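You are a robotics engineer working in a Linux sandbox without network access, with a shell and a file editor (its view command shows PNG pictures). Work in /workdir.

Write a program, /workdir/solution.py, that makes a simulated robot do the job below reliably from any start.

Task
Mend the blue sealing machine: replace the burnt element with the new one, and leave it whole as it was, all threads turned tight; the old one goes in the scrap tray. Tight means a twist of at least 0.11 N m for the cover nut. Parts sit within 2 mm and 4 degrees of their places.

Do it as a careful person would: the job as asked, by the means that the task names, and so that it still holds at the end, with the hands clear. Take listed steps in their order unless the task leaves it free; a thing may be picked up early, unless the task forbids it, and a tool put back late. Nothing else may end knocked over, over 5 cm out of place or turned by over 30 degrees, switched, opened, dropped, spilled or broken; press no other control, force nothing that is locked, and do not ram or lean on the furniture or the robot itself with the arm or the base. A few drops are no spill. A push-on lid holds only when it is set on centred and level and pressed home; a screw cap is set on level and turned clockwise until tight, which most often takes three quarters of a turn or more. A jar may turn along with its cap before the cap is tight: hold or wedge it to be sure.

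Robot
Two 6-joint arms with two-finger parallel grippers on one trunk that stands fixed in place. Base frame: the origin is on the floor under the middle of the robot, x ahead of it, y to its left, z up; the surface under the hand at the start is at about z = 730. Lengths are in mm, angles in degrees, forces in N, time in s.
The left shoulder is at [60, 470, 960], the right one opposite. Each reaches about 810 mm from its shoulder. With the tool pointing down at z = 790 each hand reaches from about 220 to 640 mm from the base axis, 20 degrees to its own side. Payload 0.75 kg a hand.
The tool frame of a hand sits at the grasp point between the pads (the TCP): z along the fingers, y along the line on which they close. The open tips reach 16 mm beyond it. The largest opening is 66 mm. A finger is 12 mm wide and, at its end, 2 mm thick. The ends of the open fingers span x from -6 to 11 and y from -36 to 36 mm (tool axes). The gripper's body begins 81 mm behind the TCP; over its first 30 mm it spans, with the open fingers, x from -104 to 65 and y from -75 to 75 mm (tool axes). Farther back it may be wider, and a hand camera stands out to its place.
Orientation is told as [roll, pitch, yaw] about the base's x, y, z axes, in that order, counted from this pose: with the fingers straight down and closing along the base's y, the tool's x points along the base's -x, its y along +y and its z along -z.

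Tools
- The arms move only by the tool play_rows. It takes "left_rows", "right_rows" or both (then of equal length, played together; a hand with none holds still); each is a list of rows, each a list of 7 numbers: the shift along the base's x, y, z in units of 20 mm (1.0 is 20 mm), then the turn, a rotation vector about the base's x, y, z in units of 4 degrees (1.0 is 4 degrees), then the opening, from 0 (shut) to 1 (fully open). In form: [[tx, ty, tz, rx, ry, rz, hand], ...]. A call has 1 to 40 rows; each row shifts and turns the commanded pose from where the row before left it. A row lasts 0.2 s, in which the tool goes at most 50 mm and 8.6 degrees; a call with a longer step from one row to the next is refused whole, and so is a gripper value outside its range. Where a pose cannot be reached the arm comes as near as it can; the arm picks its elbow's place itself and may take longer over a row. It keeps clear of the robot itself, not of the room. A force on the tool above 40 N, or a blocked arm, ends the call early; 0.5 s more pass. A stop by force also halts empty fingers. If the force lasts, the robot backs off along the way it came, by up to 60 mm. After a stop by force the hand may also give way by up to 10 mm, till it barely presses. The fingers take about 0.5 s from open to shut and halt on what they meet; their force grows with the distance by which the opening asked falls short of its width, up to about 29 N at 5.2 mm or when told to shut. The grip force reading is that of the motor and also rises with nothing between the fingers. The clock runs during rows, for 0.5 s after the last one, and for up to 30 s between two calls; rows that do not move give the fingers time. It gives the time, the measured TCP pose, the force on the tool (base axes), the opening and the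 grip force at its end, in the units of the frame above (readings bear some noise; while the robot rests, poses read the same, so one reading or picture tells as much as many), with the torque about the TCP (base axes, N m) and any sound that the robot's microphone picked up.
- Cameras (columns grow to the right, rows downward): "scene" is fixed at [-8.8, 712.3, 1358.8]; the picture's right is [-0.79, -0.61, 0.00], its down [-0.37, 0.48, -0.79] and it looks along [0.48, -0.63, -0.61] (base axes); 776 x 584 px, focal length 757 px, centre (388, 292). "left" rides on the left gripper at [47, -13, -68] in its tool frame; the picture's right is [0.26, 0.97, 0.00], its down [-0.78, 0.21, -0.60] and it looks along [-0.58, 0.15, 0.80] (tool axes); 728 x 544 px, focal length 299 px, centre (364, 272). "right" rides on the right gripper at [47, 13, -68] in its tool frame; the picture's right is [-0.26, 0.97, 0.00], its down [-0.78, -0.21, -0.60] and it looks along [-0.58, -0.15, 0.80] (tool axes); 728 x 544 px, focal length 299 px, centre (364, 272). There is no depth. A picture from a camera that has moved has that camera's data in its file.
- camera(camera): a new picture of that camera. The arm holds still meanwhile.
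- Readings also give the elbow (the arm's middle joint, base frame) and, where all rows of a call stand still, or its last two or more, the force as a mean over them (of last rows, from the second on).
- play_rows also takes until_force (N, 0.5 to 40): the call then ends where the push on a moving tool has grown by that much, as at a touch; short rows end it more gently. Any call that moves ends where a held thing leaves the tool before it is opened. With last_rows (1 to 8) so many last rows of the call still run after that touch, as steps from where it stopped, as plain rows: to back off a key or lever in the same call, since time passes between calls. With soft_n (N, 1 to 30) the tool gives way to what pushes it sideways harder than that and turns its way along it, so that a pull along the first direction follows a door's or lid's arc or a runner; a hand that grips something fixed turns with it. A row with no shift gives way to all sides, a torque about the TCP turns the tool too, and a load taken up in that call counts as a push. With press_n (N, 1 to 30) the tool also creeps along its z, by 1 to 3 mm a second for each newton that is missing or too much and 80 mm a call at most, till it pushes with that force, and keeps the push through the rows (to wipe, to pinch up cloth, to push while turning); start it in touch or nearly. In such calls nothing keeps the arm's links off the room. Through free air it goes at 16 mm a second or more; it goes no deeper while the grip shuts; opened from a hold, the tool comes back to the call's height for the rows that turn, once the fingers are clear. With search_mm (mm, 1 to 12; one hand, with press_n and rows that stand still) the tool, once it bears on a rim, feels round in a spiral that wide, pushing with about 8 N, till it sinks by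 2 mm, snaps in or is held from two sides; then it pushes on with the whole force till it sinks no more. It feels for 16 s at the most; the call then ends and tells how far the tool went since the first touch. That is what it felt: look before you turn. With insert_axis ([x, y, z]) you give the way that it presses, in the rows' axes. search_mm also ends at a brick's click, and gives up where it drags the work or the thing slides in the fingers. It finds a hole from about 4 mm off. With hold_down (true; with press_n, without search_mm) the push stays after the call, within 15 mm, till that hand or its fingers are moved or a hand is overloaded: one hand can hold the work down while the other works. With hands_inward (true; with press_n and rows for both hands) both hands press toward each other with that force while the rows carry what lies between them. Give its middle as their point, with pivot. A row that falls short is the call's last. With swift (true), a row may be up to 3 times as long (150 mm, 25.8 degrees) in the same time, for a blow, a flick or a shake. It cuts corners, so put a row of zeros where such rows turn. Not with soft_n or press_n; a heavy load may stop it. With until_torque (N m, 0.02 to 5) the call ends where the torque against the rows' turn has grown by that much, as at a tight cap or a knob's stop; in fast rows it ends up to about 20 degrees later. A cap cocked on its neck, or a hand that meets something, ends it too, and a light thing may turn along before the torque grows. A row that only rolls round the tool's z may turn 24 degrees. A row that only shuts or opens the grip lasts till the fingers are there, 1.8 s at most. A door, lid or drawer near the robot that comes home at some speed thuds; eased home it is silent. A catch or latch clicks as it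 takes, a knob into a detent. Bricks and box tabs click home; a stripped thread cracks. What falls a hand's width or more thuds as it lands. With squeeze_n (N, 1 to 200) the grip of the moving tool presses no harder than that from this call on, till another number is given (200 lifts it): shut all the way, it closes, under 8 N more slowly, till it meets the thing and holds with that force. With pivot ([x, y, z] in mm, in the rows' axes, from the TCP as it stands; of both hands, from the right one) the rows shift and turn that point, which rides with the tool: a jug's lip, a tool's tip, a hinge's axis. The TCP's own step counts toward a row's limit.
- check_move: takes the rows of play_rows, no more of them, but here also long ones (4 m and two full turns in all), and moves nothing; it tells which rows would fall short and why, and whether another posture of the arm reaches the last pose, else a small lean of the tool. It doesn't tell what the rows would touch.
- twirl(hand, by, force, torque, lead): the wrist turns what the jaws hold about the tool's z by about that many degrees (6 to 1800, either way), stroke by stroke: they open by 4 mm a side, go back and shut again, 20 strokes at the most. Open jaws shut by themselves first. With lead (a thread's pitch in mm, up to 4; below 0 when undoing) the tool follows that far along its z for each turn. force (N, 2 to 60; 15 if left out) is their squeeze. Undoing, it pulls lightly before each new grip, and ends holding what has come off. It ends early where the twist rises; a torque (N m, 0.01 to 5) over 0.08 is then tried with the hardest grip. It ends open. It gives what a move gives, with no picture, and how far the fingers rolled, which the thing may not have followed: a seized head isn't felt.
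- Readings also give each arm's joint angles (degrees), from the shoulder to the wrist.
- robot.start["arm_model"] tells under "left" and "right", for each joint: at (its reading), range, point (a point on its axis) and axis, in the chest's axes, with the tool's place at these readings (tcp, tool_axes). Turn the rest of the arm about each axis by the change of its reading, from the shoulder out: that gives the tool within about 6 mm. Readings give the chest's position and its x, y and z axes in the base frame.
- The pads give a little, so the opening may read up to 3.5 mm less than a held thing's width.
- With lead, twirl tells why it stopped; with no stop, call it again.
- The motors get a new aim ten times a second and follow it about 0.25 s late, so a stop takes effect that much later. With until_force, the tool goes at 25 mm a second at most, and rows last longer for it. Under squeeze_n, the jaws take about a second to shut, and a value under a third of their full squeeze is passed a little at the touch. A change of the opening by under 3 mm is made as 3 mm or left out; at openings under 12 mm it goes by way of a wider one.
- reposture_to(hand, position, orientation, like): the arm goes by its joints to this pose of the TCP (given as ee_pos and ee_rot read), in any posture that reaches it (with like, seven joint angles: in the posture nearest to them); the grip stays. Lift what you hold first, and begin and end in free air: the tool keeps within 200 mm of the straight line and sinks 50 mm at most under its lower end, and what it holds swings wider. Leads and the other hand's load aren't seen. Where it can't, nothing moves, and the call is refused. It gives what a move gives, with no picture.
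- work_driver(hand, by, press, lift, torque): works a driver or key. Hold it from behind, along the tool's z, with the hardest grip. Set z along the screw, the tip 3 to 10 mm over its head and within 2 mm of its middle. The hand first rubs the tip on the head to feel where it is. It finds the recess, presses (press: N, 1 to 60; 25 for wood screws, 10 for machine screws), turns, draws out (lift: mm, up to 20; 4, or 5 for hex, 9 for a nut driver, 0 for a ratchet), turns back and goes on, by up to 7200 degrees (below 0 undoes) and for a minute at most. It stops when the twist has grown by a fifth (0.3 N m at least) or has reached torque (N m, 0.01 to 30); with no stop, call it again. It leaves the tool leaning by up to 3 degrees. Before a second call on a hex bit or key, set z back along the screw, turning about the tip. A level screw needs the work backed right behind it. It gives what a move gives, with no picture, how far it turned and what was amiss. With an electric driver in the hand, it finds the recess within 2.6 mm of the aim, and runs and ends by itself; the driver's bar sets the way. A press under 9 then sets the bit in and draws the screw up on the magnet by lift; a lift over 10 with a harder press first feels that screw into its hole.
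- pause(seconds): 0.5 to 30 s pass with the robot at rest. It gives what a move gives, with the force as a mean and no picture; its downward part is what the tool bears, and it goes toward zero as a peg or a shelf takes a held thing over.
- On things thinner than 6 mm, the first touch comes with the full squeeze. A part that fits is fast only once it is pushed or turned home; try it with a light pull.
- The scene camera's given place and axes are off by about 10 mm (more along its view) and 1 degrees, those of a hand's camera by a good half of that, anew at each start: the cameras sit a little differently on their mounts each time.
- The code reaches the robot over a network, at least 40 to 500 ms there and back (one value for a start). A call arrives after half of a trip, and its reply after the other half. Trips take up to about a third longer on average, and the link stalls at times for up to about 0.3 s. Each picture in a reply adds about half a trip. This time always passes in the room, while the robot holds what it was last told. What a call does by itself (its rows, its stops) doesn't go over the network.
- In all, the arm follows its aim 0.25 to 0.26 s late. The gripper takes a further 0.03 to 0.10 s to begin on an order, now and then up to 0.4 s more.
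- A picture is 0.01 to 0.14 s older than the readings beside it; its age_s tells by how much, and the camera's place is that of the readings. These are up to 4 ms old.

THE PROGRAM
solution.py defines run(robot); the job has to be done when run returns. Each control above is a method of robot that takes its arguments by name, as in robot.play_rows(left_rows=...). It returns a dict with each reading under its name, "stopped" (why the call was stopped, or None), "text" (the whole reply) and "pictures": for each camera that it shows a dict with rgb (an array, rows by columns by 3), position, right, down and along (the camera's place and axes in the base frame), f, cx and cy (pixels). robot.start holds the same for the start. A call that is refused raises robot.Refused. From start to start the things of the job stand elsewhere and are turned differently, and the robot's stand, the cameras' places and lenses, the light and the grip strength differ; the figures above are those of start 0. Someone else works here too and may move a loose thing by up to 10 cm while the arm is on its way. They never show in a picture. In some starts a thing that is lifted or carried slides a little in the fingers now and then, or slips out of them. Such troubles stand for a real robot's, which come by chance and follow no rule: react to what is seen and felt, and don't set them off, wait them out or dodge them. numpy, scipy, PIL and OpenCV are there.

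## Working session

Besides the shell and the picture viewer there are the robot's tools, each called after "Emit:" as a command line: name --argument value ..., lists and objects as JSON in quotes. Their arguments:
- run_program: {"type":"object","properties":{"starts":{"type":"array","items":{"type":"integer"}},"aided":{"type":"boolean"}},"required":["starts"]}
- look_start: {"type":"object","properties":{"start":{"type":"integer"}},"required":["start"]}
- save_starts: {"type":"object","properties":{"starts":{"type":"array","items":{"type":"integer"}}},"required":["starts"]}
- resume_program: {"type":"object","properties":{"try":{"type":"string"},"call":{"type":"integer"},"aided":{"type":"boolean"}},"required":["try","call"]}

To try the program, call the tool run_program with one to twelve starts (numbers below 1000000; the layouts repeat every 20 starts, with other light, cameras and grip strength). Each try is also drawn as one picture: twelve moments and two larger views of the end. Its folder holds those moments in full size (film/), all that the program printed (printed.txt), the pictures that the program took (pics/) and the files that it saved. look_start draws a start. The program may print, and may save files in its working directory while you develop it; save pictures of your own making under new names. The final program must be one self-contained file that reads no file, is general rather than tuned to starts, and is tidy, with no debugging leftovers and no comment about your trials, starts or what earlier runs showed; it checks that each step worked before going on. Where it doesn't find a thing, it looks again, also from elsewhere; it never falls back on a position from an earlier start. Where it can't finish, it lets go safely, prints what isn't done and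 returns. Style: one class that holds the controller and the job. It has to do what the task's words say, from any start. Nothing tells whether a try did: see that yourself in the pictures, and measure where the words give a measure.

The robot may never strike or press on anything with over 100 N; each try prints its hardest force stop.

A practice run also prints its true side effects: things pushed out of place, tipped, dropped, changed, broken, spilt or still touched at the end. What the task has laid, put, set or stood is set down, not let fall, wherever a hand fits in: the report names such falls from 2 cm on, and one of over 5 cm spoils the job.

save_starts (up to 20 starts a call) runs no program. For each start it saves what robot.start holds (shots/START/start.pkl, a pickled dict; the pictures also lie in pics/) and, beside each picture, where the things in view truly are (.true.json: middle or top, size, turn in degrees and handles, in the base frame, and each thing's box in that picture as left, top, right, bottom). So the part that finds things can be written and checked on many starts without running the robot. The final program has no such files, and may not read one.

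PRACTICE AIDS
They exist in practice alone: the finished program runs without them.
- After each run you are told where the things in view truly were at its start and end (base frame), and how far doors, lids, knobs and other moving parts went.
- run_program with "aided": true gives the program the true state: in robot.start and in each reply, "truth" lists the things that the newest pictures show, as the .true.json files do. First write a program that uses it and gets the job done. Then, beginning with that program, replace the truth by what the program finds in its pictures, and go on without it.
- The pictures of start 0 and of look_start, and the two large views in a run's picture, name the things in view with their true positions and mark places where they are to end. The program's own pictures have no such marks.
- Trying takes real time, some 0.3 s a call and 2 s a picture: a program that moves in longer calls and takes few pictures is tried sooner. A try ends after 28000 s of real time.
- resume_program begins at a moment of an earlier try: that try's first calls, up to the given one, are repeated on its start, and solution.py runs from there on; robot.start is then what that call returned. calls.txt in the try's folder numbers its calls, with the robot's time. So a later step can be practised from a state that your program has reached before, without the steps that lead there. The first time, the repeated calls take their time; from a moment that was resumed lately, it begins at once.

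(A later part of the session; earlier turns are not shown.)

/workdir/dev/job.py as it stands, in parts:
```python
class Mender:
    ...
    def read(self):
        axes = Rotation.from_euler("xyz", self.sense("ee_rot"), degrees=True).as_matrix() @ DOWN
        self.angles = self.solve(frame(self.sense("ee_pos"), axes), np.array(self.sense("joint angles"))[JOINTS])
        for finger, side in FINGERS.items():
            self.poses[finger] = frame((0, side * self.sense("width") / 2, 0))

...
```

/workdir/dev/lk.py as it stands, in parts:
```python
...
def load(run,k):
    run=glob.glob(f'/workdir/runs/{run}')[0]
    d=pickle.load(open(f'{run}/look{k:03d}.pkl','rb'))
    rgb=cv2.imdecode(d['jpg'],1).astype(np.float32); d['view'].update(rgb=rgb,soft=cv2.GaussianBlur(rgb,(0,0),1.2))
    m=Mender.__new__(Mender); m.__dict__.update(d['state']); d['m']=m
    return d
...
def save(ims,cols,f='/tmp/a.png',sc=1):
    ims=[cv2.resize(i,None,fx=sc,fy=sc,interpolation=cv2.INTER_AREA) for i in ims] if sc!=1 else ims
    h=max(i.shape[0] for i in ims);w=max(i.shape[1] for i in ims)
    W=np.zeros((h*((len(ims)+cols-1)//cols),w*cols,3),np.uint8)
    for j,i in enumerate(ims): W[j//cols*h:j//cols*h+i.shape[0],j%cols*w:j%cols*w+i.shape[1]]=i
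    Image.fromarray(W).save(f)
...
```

```bash
cd /workdir; for r in runs/030_*; do echo $r; grep -E "^==|heard|stopped" $r/log.txt | cut -c1-200; done
```

```text
runs/030_start1
== checkpoint calibrate 19 46.7
== checkpoint locate_tray 27 66.1
== checkpoint locate_newelement 31 74.3
== checkpoint park_nut1 130 247.2
== checkpoint park_nut2 245 447.5
== checkpoint park_cover 266 486.8
   [281] heard: pop
== checkpoint park_cap1 289 526.7
   [306] heard: pop
== checkpoint park_cap2 314 567.5
== checkpoint scrap_oldelement 343 626.1
== checkpoint fit_newelement 367 672.6
   [384] heard: snap
== checkpoint fit_cap1 391 707.2
== MISHAP ('fit', 'cap 2') RuntimeError('the cap 2 is not where it was') pick <- fit <- attempt
== checkpoint mishap1 395 713.4
   [420] heard: snap
== checkpoint fit_cap2 427 767.7
== checkpoint fit_cover 466 839.6
== checkpoint fit_nut1 489 870.5
   [560] stopped in row 9 (left hand): the torque grew by the amount asked; the commanded pose is now the measured one
== checkpoint tighten_nut1 582 1041.9
== checkpoint fit_nut2 607 1076.9
   [690] stopped in row 13 (left hand): the torque grew by the amount asked; the commanded pose is now the measured one
== checkpoint tighten_nut2 714 1301.1
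== checkpoint inspect_sealer 716 1303.2
runs/030_start8
== checkpoint calibrate 19 49.3
== checkpoint locate_tray 23 57.4
== checkpoint locate_newelement 27 65.7
== checkpoint park_nut1 135 258.8
== checkpoint park_nut2 243 451.7
== checkpoint park_cover 267 500.7
   [284] heard: pop
== checkpoint park_cap1 292 542.4
   [305] heard: pop
== checkpoint park_cap2 313 580.1
== checkpoint scrap_oldelement 345 645.3
== checkpoint fit_newelement 370 694.7
   [388] heard: snap
== checkpoint fit_cap1 394 731.2
   [411] heard: snap
== checkpoint fit_cap2 418 774.8
   [434] stopped in row 32 (right hand): the held thing left the tool; the commanded pose is now the measured one
== MISHAP ('fit', 'cover') RuntimeError('a move was stopped: stopped in row 32 (right hand): the held thing left the tool; the commanded pose is now the measured one') move <- travel <- insert <- fit 
== checkpoint mishap1 434 818.1
== MISHAP ('fit', 'cover') RuntimeError('the sealer was not found') locate <- fit <- attempt
== checkpoint mishap2 473 890.7
== MISHAP ('fit', 'cover') RuntimeError('the sealer was not found') locate <- fit <- attempt
== checkpoint mishap3 511 968.7
```

View /workdir/runs/030_start1/film.png

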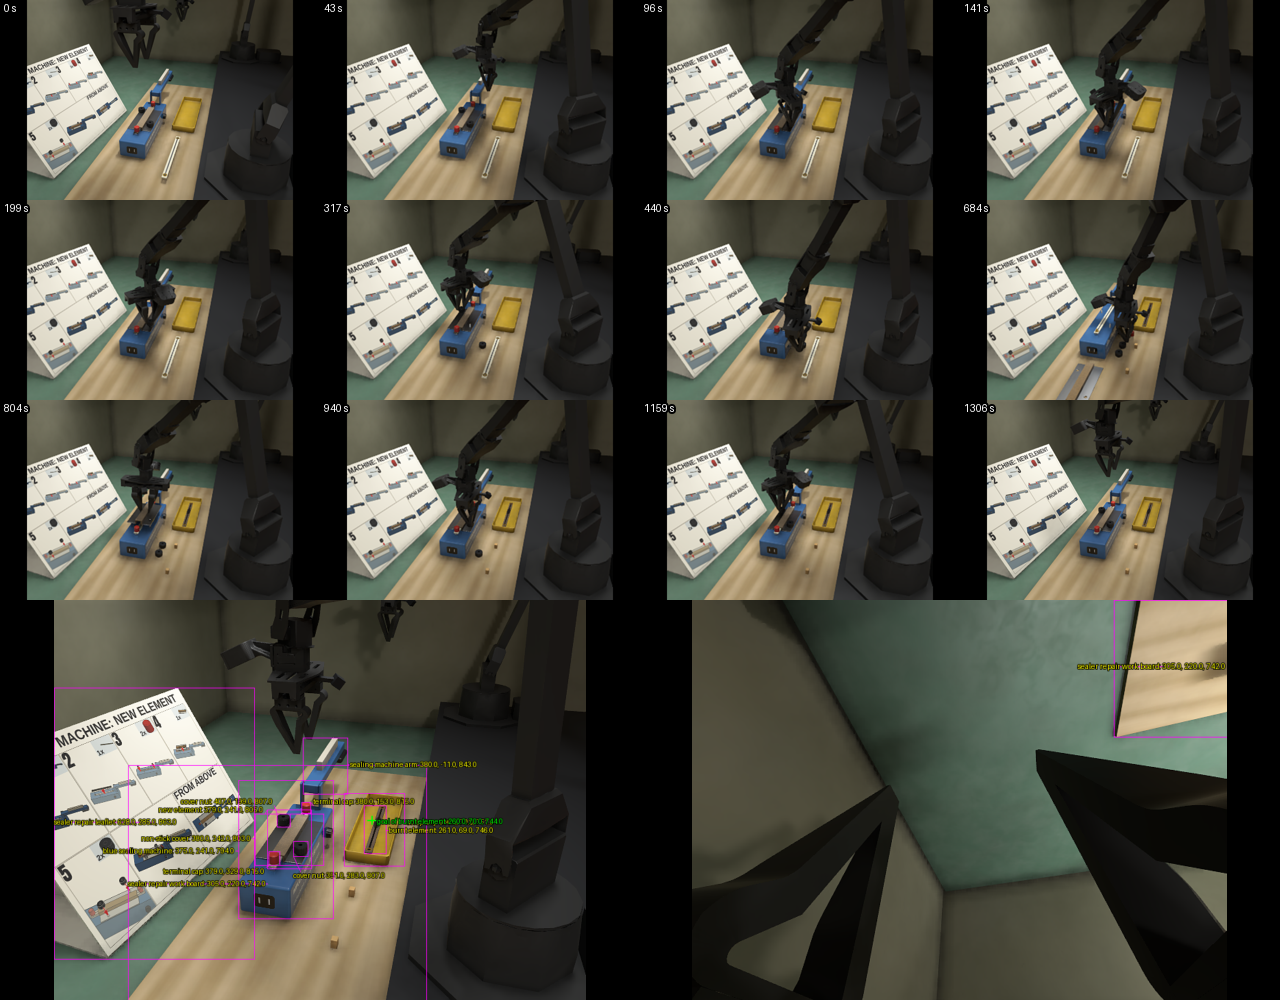

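```bash
cd /workdir; grep -vE "^      \." runs/030_start1/log.txt | sed -n '/checkpoint fit_cap1/,/checkpoint fit_cap2/p' | cut -c1-220;  grep -vE "^      \." runs/030_start8/log.txt | sed -n '/checkpoint fit_cap2/,/checkpoint mishap2/p' | cut -c1-220; grep -E "^      \. \[43[2-6]\]" runs/030_start8/log.txt | cut -c1-150
```

```text
== checkpoint fit_cap1 391 707.2
look 93 [393] board:0.00[-0.46  0.08  0.06] sealer:0.87[ 0.48 -1.    0.36] cap 2:1.00[0.26 0.67 0.01] len=274
look 94 [395] board:0.00[ 0.13 -0.17  0.  ] sealer:0.30[ 0.23 -0.    0.78] cap 2:0.00[0. 0. 0.] len=115
== MISHAP ('fit', 'cap 2') RuntimeError('the cap 2 is not where it was') pick <- fit <- attempt
== checkpoint mishap1 395 713.4
look 95 [399] board:0.00[-0.2   0.01 -0.03] sealer:0.88[ 0.61 -0.99  0.26] cap 2:0.00[0. 0. 0.] len=275
spot 96 [401] cap 2 0.97 (array([-146.77,   51.39,    0.  ]), np.float64(-0.0))
spot 97 [403] cap 2 1.00 (array([-148.77,   57.39,    0.  ]), np.float64(-0.0))
look 98 [403] board:0.00[ 0.27 -0.25 -0.54] sealer:0.95[ 0.57 -1.14 -0.05] cap 2:1.00[-0.61 -2.36  0.03] len=237
look 99 [405] board:0.00[-0.52 -0.03 -0.09] sealer:0.51[-0.94 -1.47  0.12] cap 2:1.00[-0.66 -0.59  0.07] len=153
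look 100 [407] board:0.00[-0.07 -0.26  0.06] sealer:0.38[ 0.26 -1.68  0.69] cap 2:0.98[-0.06 -0.26  0.01] len=111
look 101 [409] board:0.00[-0.16  0.02 -0.  ] sealer:0.00[0. 0. 0.] cap 2:0.83[-0.55  0.01 -0.01] len=44
look 102 [413] board:0.00[ 0.06  0.15 -0.42] sealer:0.98[ 0.79 -0.76  0.06] cap 2:0.85[ 0.6  -0.08  1.26] len=233
   insert [0.05 0.03 5.23]
   insert [-0.42  0.44  4.32]
   insert [0.06 0.23 2.65]
   [420] heard: snap
look 103 [427] board:0.00[-0.65  0.13 -0.03] sealer:0.90[-0.21  0.95 -0.06] cap 2:0.82[-0.29 -0.45  1.3 ] len=559
   truth new(379,241,805;-90;0) cover(372,479,746;-90;0) cap(380,328,815;-91;0) cap(380,152,815;-92;0) nut(306,301,748;135;0) nut(306,344,748;112;0) old(261,69,746;-89;0) sealer(375,240,794;-90;0) tray(260,70,751;-90;0)
== checkpoint fit_cap2 427 767.7
== checkpoint fit_cap2 418 774.8
look 96 [420] board:0.00[-0.25 -0.12 -0.24] sealer:0.89[-0.02  0.32 -0.05] len=424
look 97 [423] board:0.00[-0.22 -0.02 -0.21] sealer:0.00[0. 0. 0.] cover:0.89[ 0.24 -0.45 -0.01  0.03] len=231
look 98 [425] board:0.00[-0.27 -0.03  0.52] sealer:0.00[0. 0. 0.] cover:0.75[-0.3   0.54 -0.02 -0.01] len=233
look 99 [427] board:0.00[-0.06 -0.07  0.43] sealer:0.00[0. 0. 0.] cover:0.70[ 0.03 -0.46 -0.   -0.  ] len=304
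look 100 [431] board:0.00[-0.18 -0.03  0.64] sealer:0.00[0. 0. 0.] cover:0.67[-0.11  0.1  -0.01 -0.04] len=296
   [434] stopped in row 32 (right hand): the held thing left the tool; the commanded pose is now the measured one
== MISHAP ('fit', 'cover') RuntimeError('a move was stopped: stopped in row 32 (right hand): the held thing left the tool; the commanded pose is now the measured one') move <- travel <- insert <- fit <- attempt
== checkpoint mishap1 434 818.1
look 101 [439] board:0.00[-0.19 -0.08  0.  ] sealer:0.43[-0.23  0.23 -0.05] len=423
look 102 [441] board:0.00[ 0.21  0.14 -0.13] sealer:0.40[-0.04 -0.09  0.1 ] len=451
spot 103 [443] sealer 0.88 (array([-2.78, -8.84,  0.  ]), np.float64(-1.27877166416651))
spot 104 [445] sealer 0.89 (array([-2.78,  0.16,  0.  ]), np.float64(-1.27877166416651))
look 105 [445] board:0.00[ 0.18  0.11 -0.05] sealer:0.40[ 1.62 -0.86  2.01] len=379
spot 106 [447] sealer 0.78 (array([-22.94,  -3.6 ,   0.  ]), np.float64(-11.27877166416651))
spot 107 [449] sealer 0.96 (array([-1.94,  2.4 ,  0.  ]), np.float64(0.7212283358334901))
look 108 [449] board:0.00[ 0.11  0.02 -0.07] sealer:0.38[ 0.47 -3.14  0.03] len=360
spot 109 [451] sealer 0.86 (array([-0.55, -8.08,  0.  ]), np.float64(0.7212283358334901))
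spot 110 [453] sealer 0.89 (array([-3.55,  0.92,  0.  ]), np.float64(-1.2787716641665097))
look 111 [453] board:0.00[ 0.04  0.1  -0.01] sealer:0.40[ 2.05 -1.52  1.99] len=378
spot 112 [455] sealer 0.66 (array([  26.34, -219.25,    0.  ]), np.float64(18.72122833583349))
spot 113 [457] sealer 0.65 (array([  26.34, -210.25,    0.  ]), np.float64(-9.278771664166511))
look 114 [457] board:0.00[ 0.45 -0.06 -0.05] sealer:0.06[-0.52  4.17 -1.63] len=397
spot 115 [459] sealer 0.70 (array([ -49.86, -201.  ,    0.  ]), np.float64(-49.27877166416651))
spot 116 [461] sealer 0.69 (array([  -1.86, -207.  ,    0.  ]), np.float64(-1.2787716641665108))
look 117 [461] board:0.00[ 0.3  -0.16 -0.04] sealer:0.23[0.62 1.4  2.88] len=302
spot 118 [463] sealer 0.64 (array([-48.94,   6.8 ,   0.  ]), np.float64(-29.278771664166506))
spot 119 [465] sealer 0.74 (array([-3.94,  0.8 ,  0.  ]), np.float64(2.721228335833489))
look 120 [465] board:0.00[ 0.26  0.01 -0.04] sealer:0.29[ 2.12 -1.69 -1.94] len=287
spot 121 [467] sealer 0.81 (array([ 0.14, -4.01,  0.  ]), np.float64(0.721228335833489))
spot 122 [469] sealer 0.91 (array([-2.86,  1.99,  0.  ]), np.float64(-1.2787716641665108))
look 123 [469] board:0.00[-0.1   0.18 -0.05] sealer:0.41[ 1.3  -2.41  2.07] len=381
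spot 124 [471] sealer 0.55 (array([  51.06, -214.24,    0.  ]), np.float64(-3.2787716641665114))
spot 125 [473] sealer 0.59 (array([  54.06, -214.24,    0.  ]), np.float64(-1.2787716641665106))
== MISHAP ('fit', 'cover') RuntimeError('the sealer was not found') locate <- fit <- attempt
== checkpoint mishap2 473 890.7
      . [432] t=807.4 p=[-110.71 -382.7    20.44] yaw=-90.5 tilt=[ 0.49 -0.03] F=[-2.2, 2.9, 2.5] M=[-0.15, -0.02, -0.06] w=21.4 g=30.3 lag=[-0.13  0.
      . [433] t=810.2 p=[-109.57 -382.78   37.76] yaw=-90.6 tilt=[ 0.76 -0.04] F=[0.5, 0.6, -5.4] M=[-0.12, -0.1, -0.05] w=21.4 g=30.2 lag=[-0.08 -0.2
      . [434] t=818.1 p=[ -3.74  -1.32 130.88] yaw=-90.1 tilt=[-0.37 -0.76] F=[0.3, 0.5, 0.0] M=[-0.08, -0.01, -0.04] w=0.0 g=23.3 lag=[0.   0.68 0.5 
      . [435] t=819.4 p=[ -3.04  -0.52 132.09] yaw=-90.1 tilt=[-0.27 -0.66] F=[-1.9, -0.3, -3.0] M=[0.07, -0.07, -0.01] w=0.0 g=23.6 lag=[-0.01 -0.01 
      . [436] t=820.9 p=[ -2.65  -0.32 132.41] yaw=-90.1 tilt=[-0.17 -0.56] F=[2.9, 1.2, -2.0] M=[-0.03, 0.06, -0.02] w=8.0 g=0.0 lag=[ 0.    0.02  0.
```

```bash
cd /workdir; grep -vE "^      \." runs/030_start1/log.txt | sed -n '/checkpoint park_cap2/,/checkpoint fit_cap1/p' | cut -c1-200; python3 - <<'EOF'
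import sys; sys.argv=['x']
exec(open('/workdir/dev/lk.py').read().split("if __name__")[0])
ims=[load(r,k)['view']['rgb'].clip(0,255).astype(np.uint8) for r,k in (('030_start8',101),('030_start8',103),('030_start1',67),('030_start1',96))]
save(ims,2)
EOF
```

```text
== checkpoint park_cap2 314 567.5
look 71 [317] board:0.00[-0.71  0.13 -0.43] sealer:0.26[1.5  1.56 0.05] tray:0.96[-0.04  0.02 -0.14  0.05] len=282
look 72 [319] board:0.00[-0.29  0.04  0.18] sealer:0.93[0.27 0.44 0.03] len=340
look 73 [321] board:0.00[-0.33 -0.05  0.17] sealer:0.94[ 0.   -0.67 -0.09] len=166
look 74 [324] board:0.00[-0.32 -0.04  0.25] sealer:0.92[-0.32  0.09  0.01] len=160
look 75 [326] board:0.00[-0.27 -0.11  0.25] sealer:0.92[ 0.12 -0.23 -0.07] len=152
look 76 [330] board:0.00[-1.09  0.13 -0.31] sealer:0.10[2.64 1.83 0.03] tray:0.95[-0.27 -0.42 -0.15  0.08] len=217
look 77 [332] board:0.00[-0.    0.01 -0.  ] sealer:0.03[-0.05 -0.52  0.03] old element:0.38[-0.05 -0.13 -0.29  0.31 -0.01 -0.05] len=120
look 78 [332] board:0.00[-0.    0.01 -0.  ] sealer:0.03[-0.05 -0.52  0.03] old element:0.39[-2.06 -0.84  1.  ] len=121
look 79 [341] board:0.00[-1.11  0.1  -0.23] sealer:0.44[1.1  1.54 0.31] tray:0.96[-0.08  0.15 -0.13 -0.05] len=302
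look 80 [343] board:0.00[ 0.53 -0.05 -0.05] sealer:0.40[0.15 0.31 0.15] old element:0.93[ 0.83 -0.05  0.28  0.48] len=296
   truth new(265,350,756;-90;0) cover(372,479,746;-90;0) cap(302,260,748;-91;0) cap(292,224,748;0;0) nut(306,301,748;135;0) nut(306,344,748;112;0) old(261,69,746;-89;0) tray(260,70,751;-90;0) sealer(3
== checkpoint scrap_oldelement 343 626.1
look 81 [345] board:0.00[-1.09  0.04  0.05] sealer:0.94[0.86 0.81 0.25] new element:0.96[ 0.16 -0.15 -0.06  0.05] len=384
look 82 [347] board:0.00[-0.69 -0.26 -0.24] sealer:0.02[0.49 0.47 0.13] new element:0.99[-0.08 -0.76 -0.21 -0.11] len=260
look 83 [349] board:0.00[-0.25 -0.41 -0.22] sealer:0.00[0. 0. 0.] new element:0.99[ 0.15 -0.05 -0.17  0.01] len=251
look 84 [353] board:0.00[-0.25 -0.44 -0.2 ] sealer:0.00[0. 0. 0.] new element:0.95[ 0.07 -0.19 -0.17 -0.05] len=252
look 85 [357] board:0.00[-0.43  0.04  0.14] sealer:0.95[-0.12  0.57  0.1 ] new element:0.96[-0.14  0.06  0.69  1.01 -0.02 -0.28] len=276
   insert [-0.09  0.52  7.7 ]
look 86 [367] board:0.00[-0.44 -0.02 -0.01] sealer:0.93[0.39 0.36 0.1 ] new element:0.89[-0.02 -0.27  0.44  0.43  0.1 ] len=579
   truth new(380,241,805;-90;0) cover(372,479,746;-90;0) cap(302,260,748;-91;0) cap(292,224,748;0;0) nut(306,301,748;135;0) nut(306,344,748;112;0) old(261,69,746;-89;0) sealer(375,240,794;-90;0) tray(
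== checkpoint fit_newelement 367 672.6
look 87 [369] board:0.00[ 0.17 -0.   -0.1 ] sealer:0.84[-0.47 -0.39  0.25] cap 1:1.00[0.33 0.37 0.01] len=292
look 88 [371] board:0.00[-0.25 -0.18  0.12] sealer:0.45[ 0.48 -0.99  0.76] cap 1:0.99[-0.11 -0.56  0.07] len=139
look 89 [374] board:0.00[-0.29 -0.17  0.04] sealer:0.33[-0.24 -0.86  0.7 ] cap 1:0.95[-0.2   0.27  0.01] len=126
look 90 [377] board:0.00[-0.16 -0.22  0.06] sealer:0.27[-0.12 -0.94  0.82] cap 1:0.82[ 0.05 -0.25  0.02] len=82
look 91 [381] board:0.00[-0.44 -0.44 -0.22] sealer:0.89[-0.24 -0.14 -0.15] cap 1:0.67[ 1.39  0.03 -0.32] len=341
   insert [-0.27 -0.89  2.48]
   [384] heard: snap
look 92 [391] board:0.00[-0.4  -0.12  0.36] sealer:0.85[-0.4   0.41  0.08] cap 1:0.90[ 0.02 -0.23 -0.11] len=467
   truth new(379,241,805;-90;0) cover(372,479,746;-90;0) cap(380,328,815;-91;0) cap(292,224,748;0;0) nut(306,301,748;135;0) nut(306,344,748;112;0) old(261,69,746;-89;0) sealer(375,240,794;-90;0) tray(
== checkpoint fit_cap1 391 707.2
```

View /tmp/a.png

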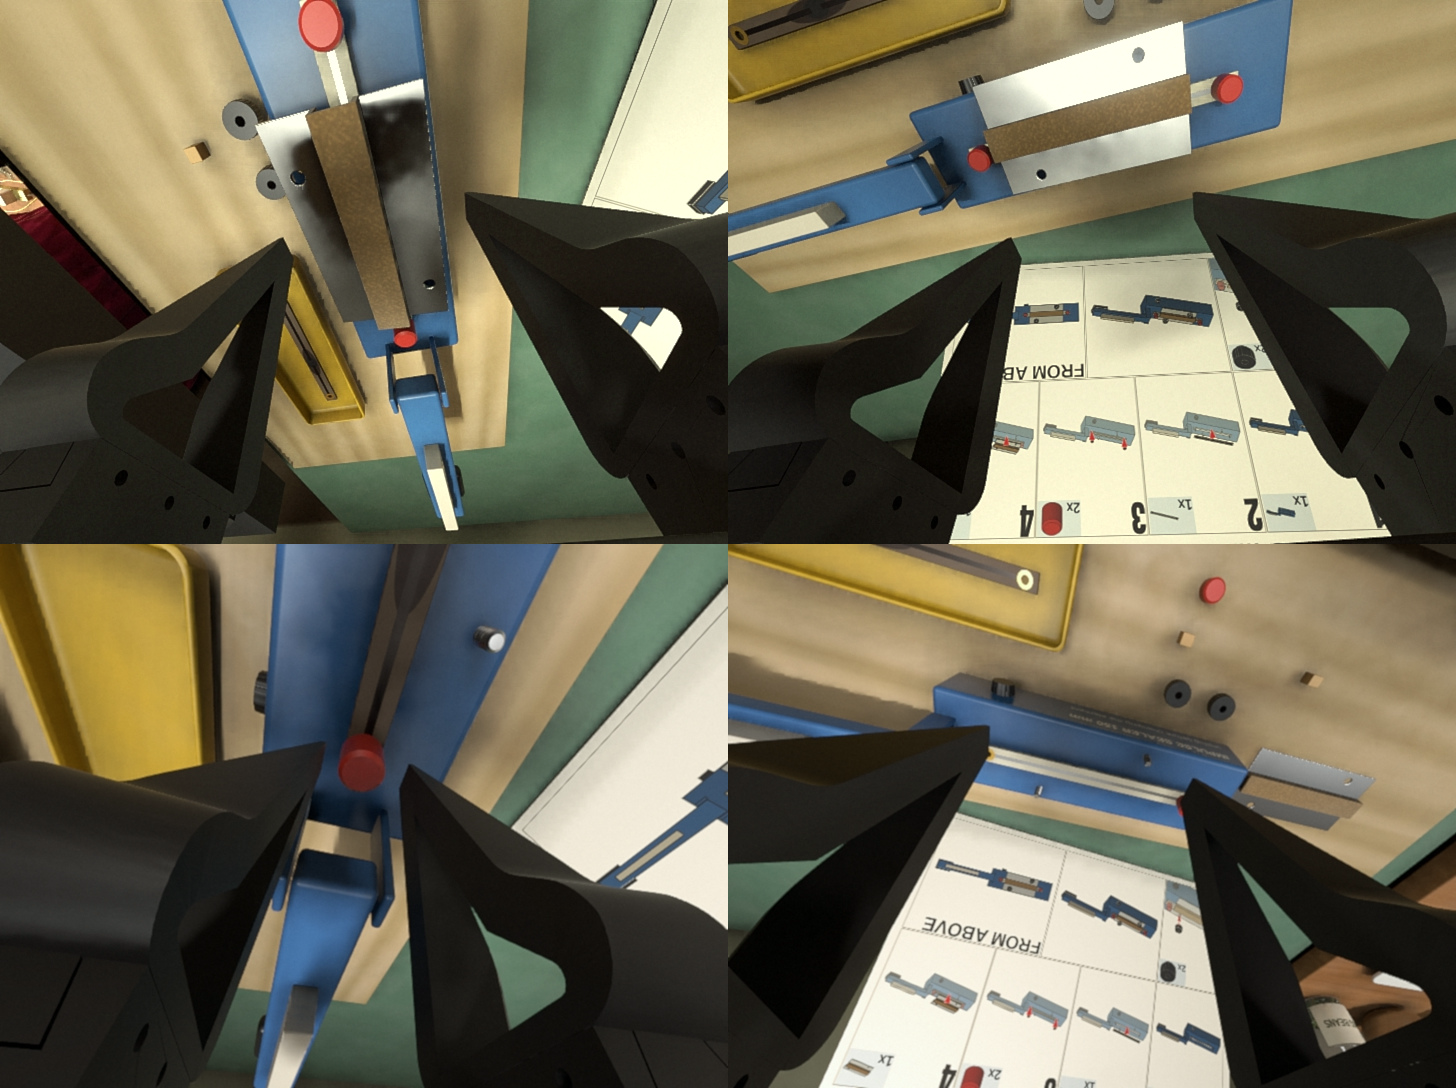

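```bash
cd /workdir; ls; ls dev; wc -l dev/*.py; cat dev/build.sh; cat dev/m0.py
```

```text
__pycache__
dev
pics
runs
shots
solution.py
start0
ba.py
ba1.py
base0.py
build.sh
crop.py
debug.py
fingerfit.py
job.py
kin.py
lk.py
m0.py
m1.py
m2.py
m3.py
m4.py
model.py
mont.py
old
tools.py
vis.py
zoom.py
   15 dev/ba.py
   39 dev/ba1.py
   21 dev/base0.py
    9 dev/crop.py
  126 dev/debug.py
   63 dev/fingerfit.py
  729 dev/job.py
   23 dev/kin.py
   37 dev/lk.py
    4 dev/m0.py
   18 dev/m1.py
    3 dev/m2.py
   27 dev/m3.py
   47 dev/m4.py
  126 dev/model.py
    9 dev/mont.py
   65 dev/tools.py
  280 dev/vis.py
   27 dev/zoom.py
 1668 total
#!/bin/bash
# build.sh main.py : solution.py = library + debug wrapper + main
cd /workdir; cat dev/vis.py dev/model.py dev/job.py dev/debug.py $1 > solution.py; python3 -m py_compile solution.py


def run(robot):
    Dev(robot).run()
```

```bash
cd /workdir; cat dev/vis.py
```

```text
import itertools

import cv2
import numpy as np
from scipy.spatial import ConvexHull
from scipy.spatial.transform import Rotation


def turn(vector):
    """Rotation matrix of a rotation vector in degrees."""
    return Rotation.from_rotvec(vector, degrees=True).as_matrix()


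def turn_vector(matrix):
    return Rotation.from_matrix(matrix).as_rotvec(degrees=True)


def frame(position=(0, 0, 0), axes=None):
    pose = np.eye(4)
    pose[:3, 3] = position
    if axes is not None:
        pose[:3, :3] = axes
    return pose


def nudge(step):
    """Pose of a six-vector: a shift in mm and a rotation vector in degrees."""
    return frame(step[:3], turn(step[3:]))


def gap(start, end):
    """The shift and the turn that lead from one pose to another."""
    return np.r_[end[:3, 3] - start[:3, 3], turn_vector(end[:3, :3] @ start[:3, :3].T)]


def between(start, end, share):
    step = gap(start, end) * share
    return frame(start[:3, 3] + step[:3], turn(step[3:]) @ start[:3, :3])


def flat(position, yaw=0.0):
    return frame(position, turn((0, 0, yaw)))


def yaw_of(pose):
    return np.degrees(np.arctan2(-pose[0, 1], pose[1, 1]))


def raised(pose, height):
    return frame((0, 0, height)) @ pose


def inverse(pose):
    return frame(-pose[:3, :3].T @ pose[:3, 3], pose[:3, :3].T)


def apply(pose, points):
    return np.asarray(points, float) @ pose[:3, :3].T + pose[:3, 3]


def unit(vectors):
    return vectors / np.maximum(np.linalg.norm(vectors, axis=-1, keepdims=True), 1e-12)


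def solid(corners, colour=None, keep=None, hides=True, under=(), spacing=1.5):
    """A convex shape: its faces, and points along its edges that may show as its outline.

    The outline is an edge of the colour, where keep(x, y, z) holds and no part named in under covers it.
    """
    corners = np.asarray(corners, float)
    hull = ConvexHull(corners)
    samples = []
    for face, neighbours in enumerate(hull.neighbors):
        for k, other in enumerate(neighbours):
            first, second = hull.equations[face, :3], hull.equations[other, :3]
            if other < face or first @ second > 1 - 1e-7:
                continue
            a, b = corners[np.delete(hull.simplices[face], k)]
            length = np.linalg.norm(b - a)
            count = int(np.ceil(length / spacing))
            for t in (np.arange(count) + 0.5) / count:
                samples.append([*(a + t * (b - a)), *((b - a) / length), *first, *second, length / count / spacing])
    samples = np.array(samples)
    samples = samples[samples[:, 12] > 0.05]
    if keep is not None:
        samples = samples[keep(*samples[:, :3].T)]
    return {"planes": np.unique(hull.equations.round(6), axis=0), "samples": samples,
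            "colour": colour, "hides": hides, "under": under}


def box(low, high, radius=0.0):
    low, high = np.array(low, float) + radius, np.array(high, float) - radius
    arc = np.radians(np.linspace(0, 90, 5))
    octant = np.array([[np.cos(a) * np.cos(b), np.sin(a) * np.cos(b), np.sin(b)] for a in arc for b in arc])
    signs = np.array([[x, y, z] for x in (-1, 1) for y in (-1, 1) for z in (-1, 1)])
    points = [np.where(sign < 0, low, high) + radius * octant * sign for sign in signs]
    return np.unique(np.vstack(points).round(6), axis=0)


def lathe(profile, at=(0, 0), sides=40):
    angles = np.arange(sides) * 2 * np.pi / sides
    return [[at[0] + r * np.cos(a), at[1] + r * np.sin(a), z] for r, z in profile for a in angles]


def project(view, points):
    return points[..., :2] / np.maximum(points[..., 2:], 1e-3) * view["f"] + view["centre"]


def rays(view, pixels):
    flat = (np.asarray(pixels, float) - view["centre"]) / view["f"]
    return np.concatenate([flat, np.ones_like(flat[..., :1])], axis=-1)


def hidden(shape, pose, points):
    """Which of the points (camera frame) lie behind or within the shape."""
    back = inverse(pose)
    eye, normals, offsets = back[:3, 3], shape["planes"][:, :3], shape["planes"][:, 3]
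    rate = (apply(back, points) - eye) @ normals.T
    rate[np.abs(rate) < 1e-9] = 1e-9
    cross = -(normals @ eye + offsets) / rate
    enter = np.where(rate < 0, cross, 0).max(axis=1)
    leave = np.where(rate > 0, cross, 1).min(axis=1)
    return np.maximum(enter, 0) < np.minimum(leave, 1)


def outline(view, shape, pose, scene):
    """The visible outline of a shape: body points, pixels, outward normals and weights."""
    s = shape["samples"]
    sight = inverse(pose)[:3, 3] - s[:, :3]
    s = s[((s[:, 6:9] * sight).sum(1) > 0) != ((s[:, 9:12] * sight).sum(1) > 0)]
    points = apply(pose, s[:, :3])
    pixels = project(view, points)
    inside = (points[:, 2] > 10) & (pixels > 5).all(1) & (pixels < view["size"] - 6).all(1)
    s, points, pixels = s[inside], points[inside], pixels[inside]
    along = project(view, points + 0.1 * s[:, 3:6] @ pose[:3, :3].T) - pixels
    normals = unit(along[:, ::-1] * [1, -1])
    plane = np.cross(points, s[:, 3:6] @ pose[:3, :3].T)
    plane *= np.sign((plane * ((s[:, 6:9] + s[:, 9:12]) @ pose[:3, :3].T)).sum(1))[:, None]
    normals *= np.sign((normals * plane[:, :2]).sum(1))[:, None]
    weights = s[:, 12] * np.minimum(np.linalg.norm(along, axis=1) * 4, 1)
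    seen = np.ones(len(s), bool)
    for side in (-3, 3):
        probes = rays(view, pixels + side * normals) * (points[:, 2:] * 0.975 - 1)
        for other, other_pose in scene:
            if other is not shape and other["hides"] and seen.any():
                seen[seen] = ~hidden(other, other_pose, probes[seen])
    return s[seen, :3], pixels[seen], normals[seen], weights[seen]


def shade(rgb, colour):
    """How much pixels look like a colour; a step of 1 is a clear edge."""
    if colour.startswith("not "):
        return 1 - shade(rgb, colour[4:])
    r, g, b = np.moveaxis(rgb, -1, 0)
    total = r + g + b + 25
    if colour == "dark":
        return -np.log(np.maximum(r, b) + 15) / 0.55
    if colour == "wood":
        return np.minimum(shade(rgb, "brown") * 2, 1) * shade(rgb, "not yellow") * shade(rgb, "not red")
    return np.clip({"blue": (b - r) / total / 0.17,
                    "red": ((r - g) / total - 0.12) / 0.16,
                    "yellow": ((g - b) / total - 0.11) / 0.07,
                    "brown": ((r - b) / total - 0.03) / 0.1,
                    "grey": (0.11 - np.abs(r - b) / total) / 0.07}[colour], 0, 1)


def pixels_at(image, pixels):
    return cv2.remap(image, pixels.clip(-9, 9999).astype(np.float32), None, cv2.INTER_LINEAR,
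                     borderMode=cv2.BORDER_REPLICATE)


def find_edges(view, pixels, normals, colour, reach):
    """Distance along each normal to the edge of the colour, and how clear that edge is."""
    steps = np.arange(-2 * reach - 8, 2 * reach + 9) / 2
    across = normals[:, None, ::-1] * [1, -1]
    grid = pixels[:, None] + steps[None, :, None] * normals[:, None]
    profile = sum(pixels_at(view["rgb"], grid + side * across) for side in (-1, 0, 1)) / 3
    sums = np.cumsum(shade(profile, colour), axis=1)
    middle = np.arange(8, len(steps) - 8)
    drop = (sums[:, middle - 1] - sums[:, middle - 6] - sums[:, middle + 5] + sums[:, middle]) / 5
    best = np.argmax(drop * np.exp(-0.5 * (steps[middle] / (1.2 * reach)) ** 2), axis=1)
    rows = np.arange(len(pixels))[:, None]
    clear = drop[rows[:, 0], best]
    at = middle[best]
    for _ in range(2):
        window = profile[rows, at[:, None] + np.arange(-4, 5)]
        change = np.diff(window, axis=1)
        rate = np.maximum((change * (window[:, -1:] - window[:, :1])).sum(2), 0) ** 2 + 1e-9
        offsets = steps[at] + (rate * np.arange(-3.5, 4)).sum(1) / rate.sum(1) / 2
        at = np.clip(np.rint((offsets - steps[0]) * 2).astype(int), 4, len(steps) - 5)
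    return offsets, np.clip((clear - 0.2) / 0.4, 0, 1)


def best_step(view, shapes, scene, pivot, doubt):
    """The step of a frame, on a grid as wide as the doubt, that lays the shapes in it best on edges."""
    pitches = np.maximum(np.array(doubt) / 4, 1.0)
    counts = (2.5 * np.array(doubt) / pitches).astype(int)
    steps = np.array(list(itertools.product(*(range(-n, n + 1) for n in counts)))) * pitches
    turns, score = turn(steps[:, 3:]), np.full(len(steps), 1e-3)
    for shape, pose in shapes:
        points, _, normals, weights = (values[::3] for values in outline(view, shape, pose, scene))
        if len(points):
            moved = apply(inverse(pivot) @ pose, points) @ turns.transpose(0, 2, 1) + steps[:, None, :3]
            pixels = project(view, apply(pivot, moved))
            inner, outer = (shade(pixels_at(view["soft"], pixels + side * normals), shape["colour"])
                            for side in (-3, 3))
            score += np.clip(inner - outer, 0, 1) @ weights
    return steps[np.argmax(score * np.exp(-0.01 * ((steps / np.maximum(doubt, 0.1)) ** 2).sum(1)))]


def fit(view, bodies, poses, start, covariance, reaches):
    """Lays the outlines of bodies on the edges of a picture.

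    poses(x) gives each body's pose in the camera frame; x is expected at zero with this covariance.
    Returns x, its new covariance, and for each body the length of outline expected and found.
    """
    x, known = start, np.linalg.inv(covariance)
    for reach in reaches:
        placed = poses(x)
        moved = [poses(x + step) for step in 1e-3 * np.eye(len(x))]
        scene = [(shape, pose) for body, pose in zip(bodies, placed) for shape in body]
        edges = []
        for index, body in enumerate(bodies):
            for shape in (shape for shape in body if shape["colour"]):
                points, pixels, normals, lengths = outline(view, shape, placed[index], scene)
                if len(points):
                    gaps, clear = find_edges(view, pixels, normals, shape["colour"], reach)
                    shifts = np.array([project(view, apply(other[index], points)) - pixels for other in moved])
                    slopes = (shifts * normals).sum(2).T / 1e-3
                    edges.append((gaps, slopes, lengths, lengths * clear, np.full(len(gaps), index)))
        if not edges:
            return start, covariance, np.zeros((len(bodies), 2))
        gaps, slopes, lengths, weights, owners = map(np.concatenate, zip(*edges))
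        step, scale = np.zeros(len(x)), max(0.7, reach / 4)
        for _ in range(8):
            trust = weights / (1 + ((gaps - slopes @ step) / scale) ** 2) ** 1.5 / scale
            information = known + slopes.T @ (slopes * trust[:, None])
            step = np.linalg.solve(information, slopes.T @ (trust * gaps) - known @ x)
        x = x + step
    found = weights * (np.abs(gaps - slopes @ step) < 1.3)
    return x, np.linalg.inv(information), np.c_[np.bincount(owners, lengths, len(bodies)),
                                                np.bincount(owners, found, len(bodies))]


def grid_around(centre, radius, cell):
    line = np.arange(-(radius // cell), radius // cell + 1) * cell
    return np.stack(np.meshgrid(centre[0] + line, centre[1] + line, indexing="ij"), axis=-1)


def match_marks(view, camera, marks, places, height, yaws, screens=()):
    """How well a picture shows a thing's marks of colour at each yaw and each place of a square grid.

    A mark is a colour and level points in the thing's frame. What the screens hide counts as not shown.
    """
    cell, size = places[1, 0, 0] - places[0, 0, 0], len(places)
    margin = int(max(np.linalg.norm(np.array(points)[:, :2], axis=1).max() for _, points in marks) / cell) + 2
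    wide = grid_around(places[size // 2, size // 2], (size // 2 + margin + 0.5) * cell, cell)
    scores = np.ones((len(yaws), size, size), np.float32)
    for colour, points in marks:
        spots = apply(inverse(camera), np.dstack([wide, np.full(wide.shape[:2], height + points[0][2])]))
        pixels = project(view, spots)
        shown = (spots[..., 2] > 10) & (pixels > 0).all(-1) & (pixels < view["size"] - 1).all(-1)
        for shape, pose in screens:
            shown[shown] = ~hidden(shape, pose, spots[shown])
        plan = shade(pixels_at(view["soft"], pixels), colour) * shown
        for score, yaw in zip(scores, yaws):
            corners = np.rint(apply(flat((0, 0, 0), yaw), points)[:, :2] / cell).astype(int) + margin
            share = sum(plan[i:i + size, j:j + size] for i, j in corners) / len(points)
            score *= (0.05 + 0.95 * share) ** (1 / len(marks))
    return scores


def dots(xs, ys, z):
    return [(x, y, z) for x in xs for y in ys]


def rim(x, y, z):
    """Points round a rectangle, as many on its ends as on its sides."""
    shares = np.linspace(-0.85, 0.85, 7)
    return dots((-x, x), shares * y, z) + dots(shares * x, (-y, y), z)
```

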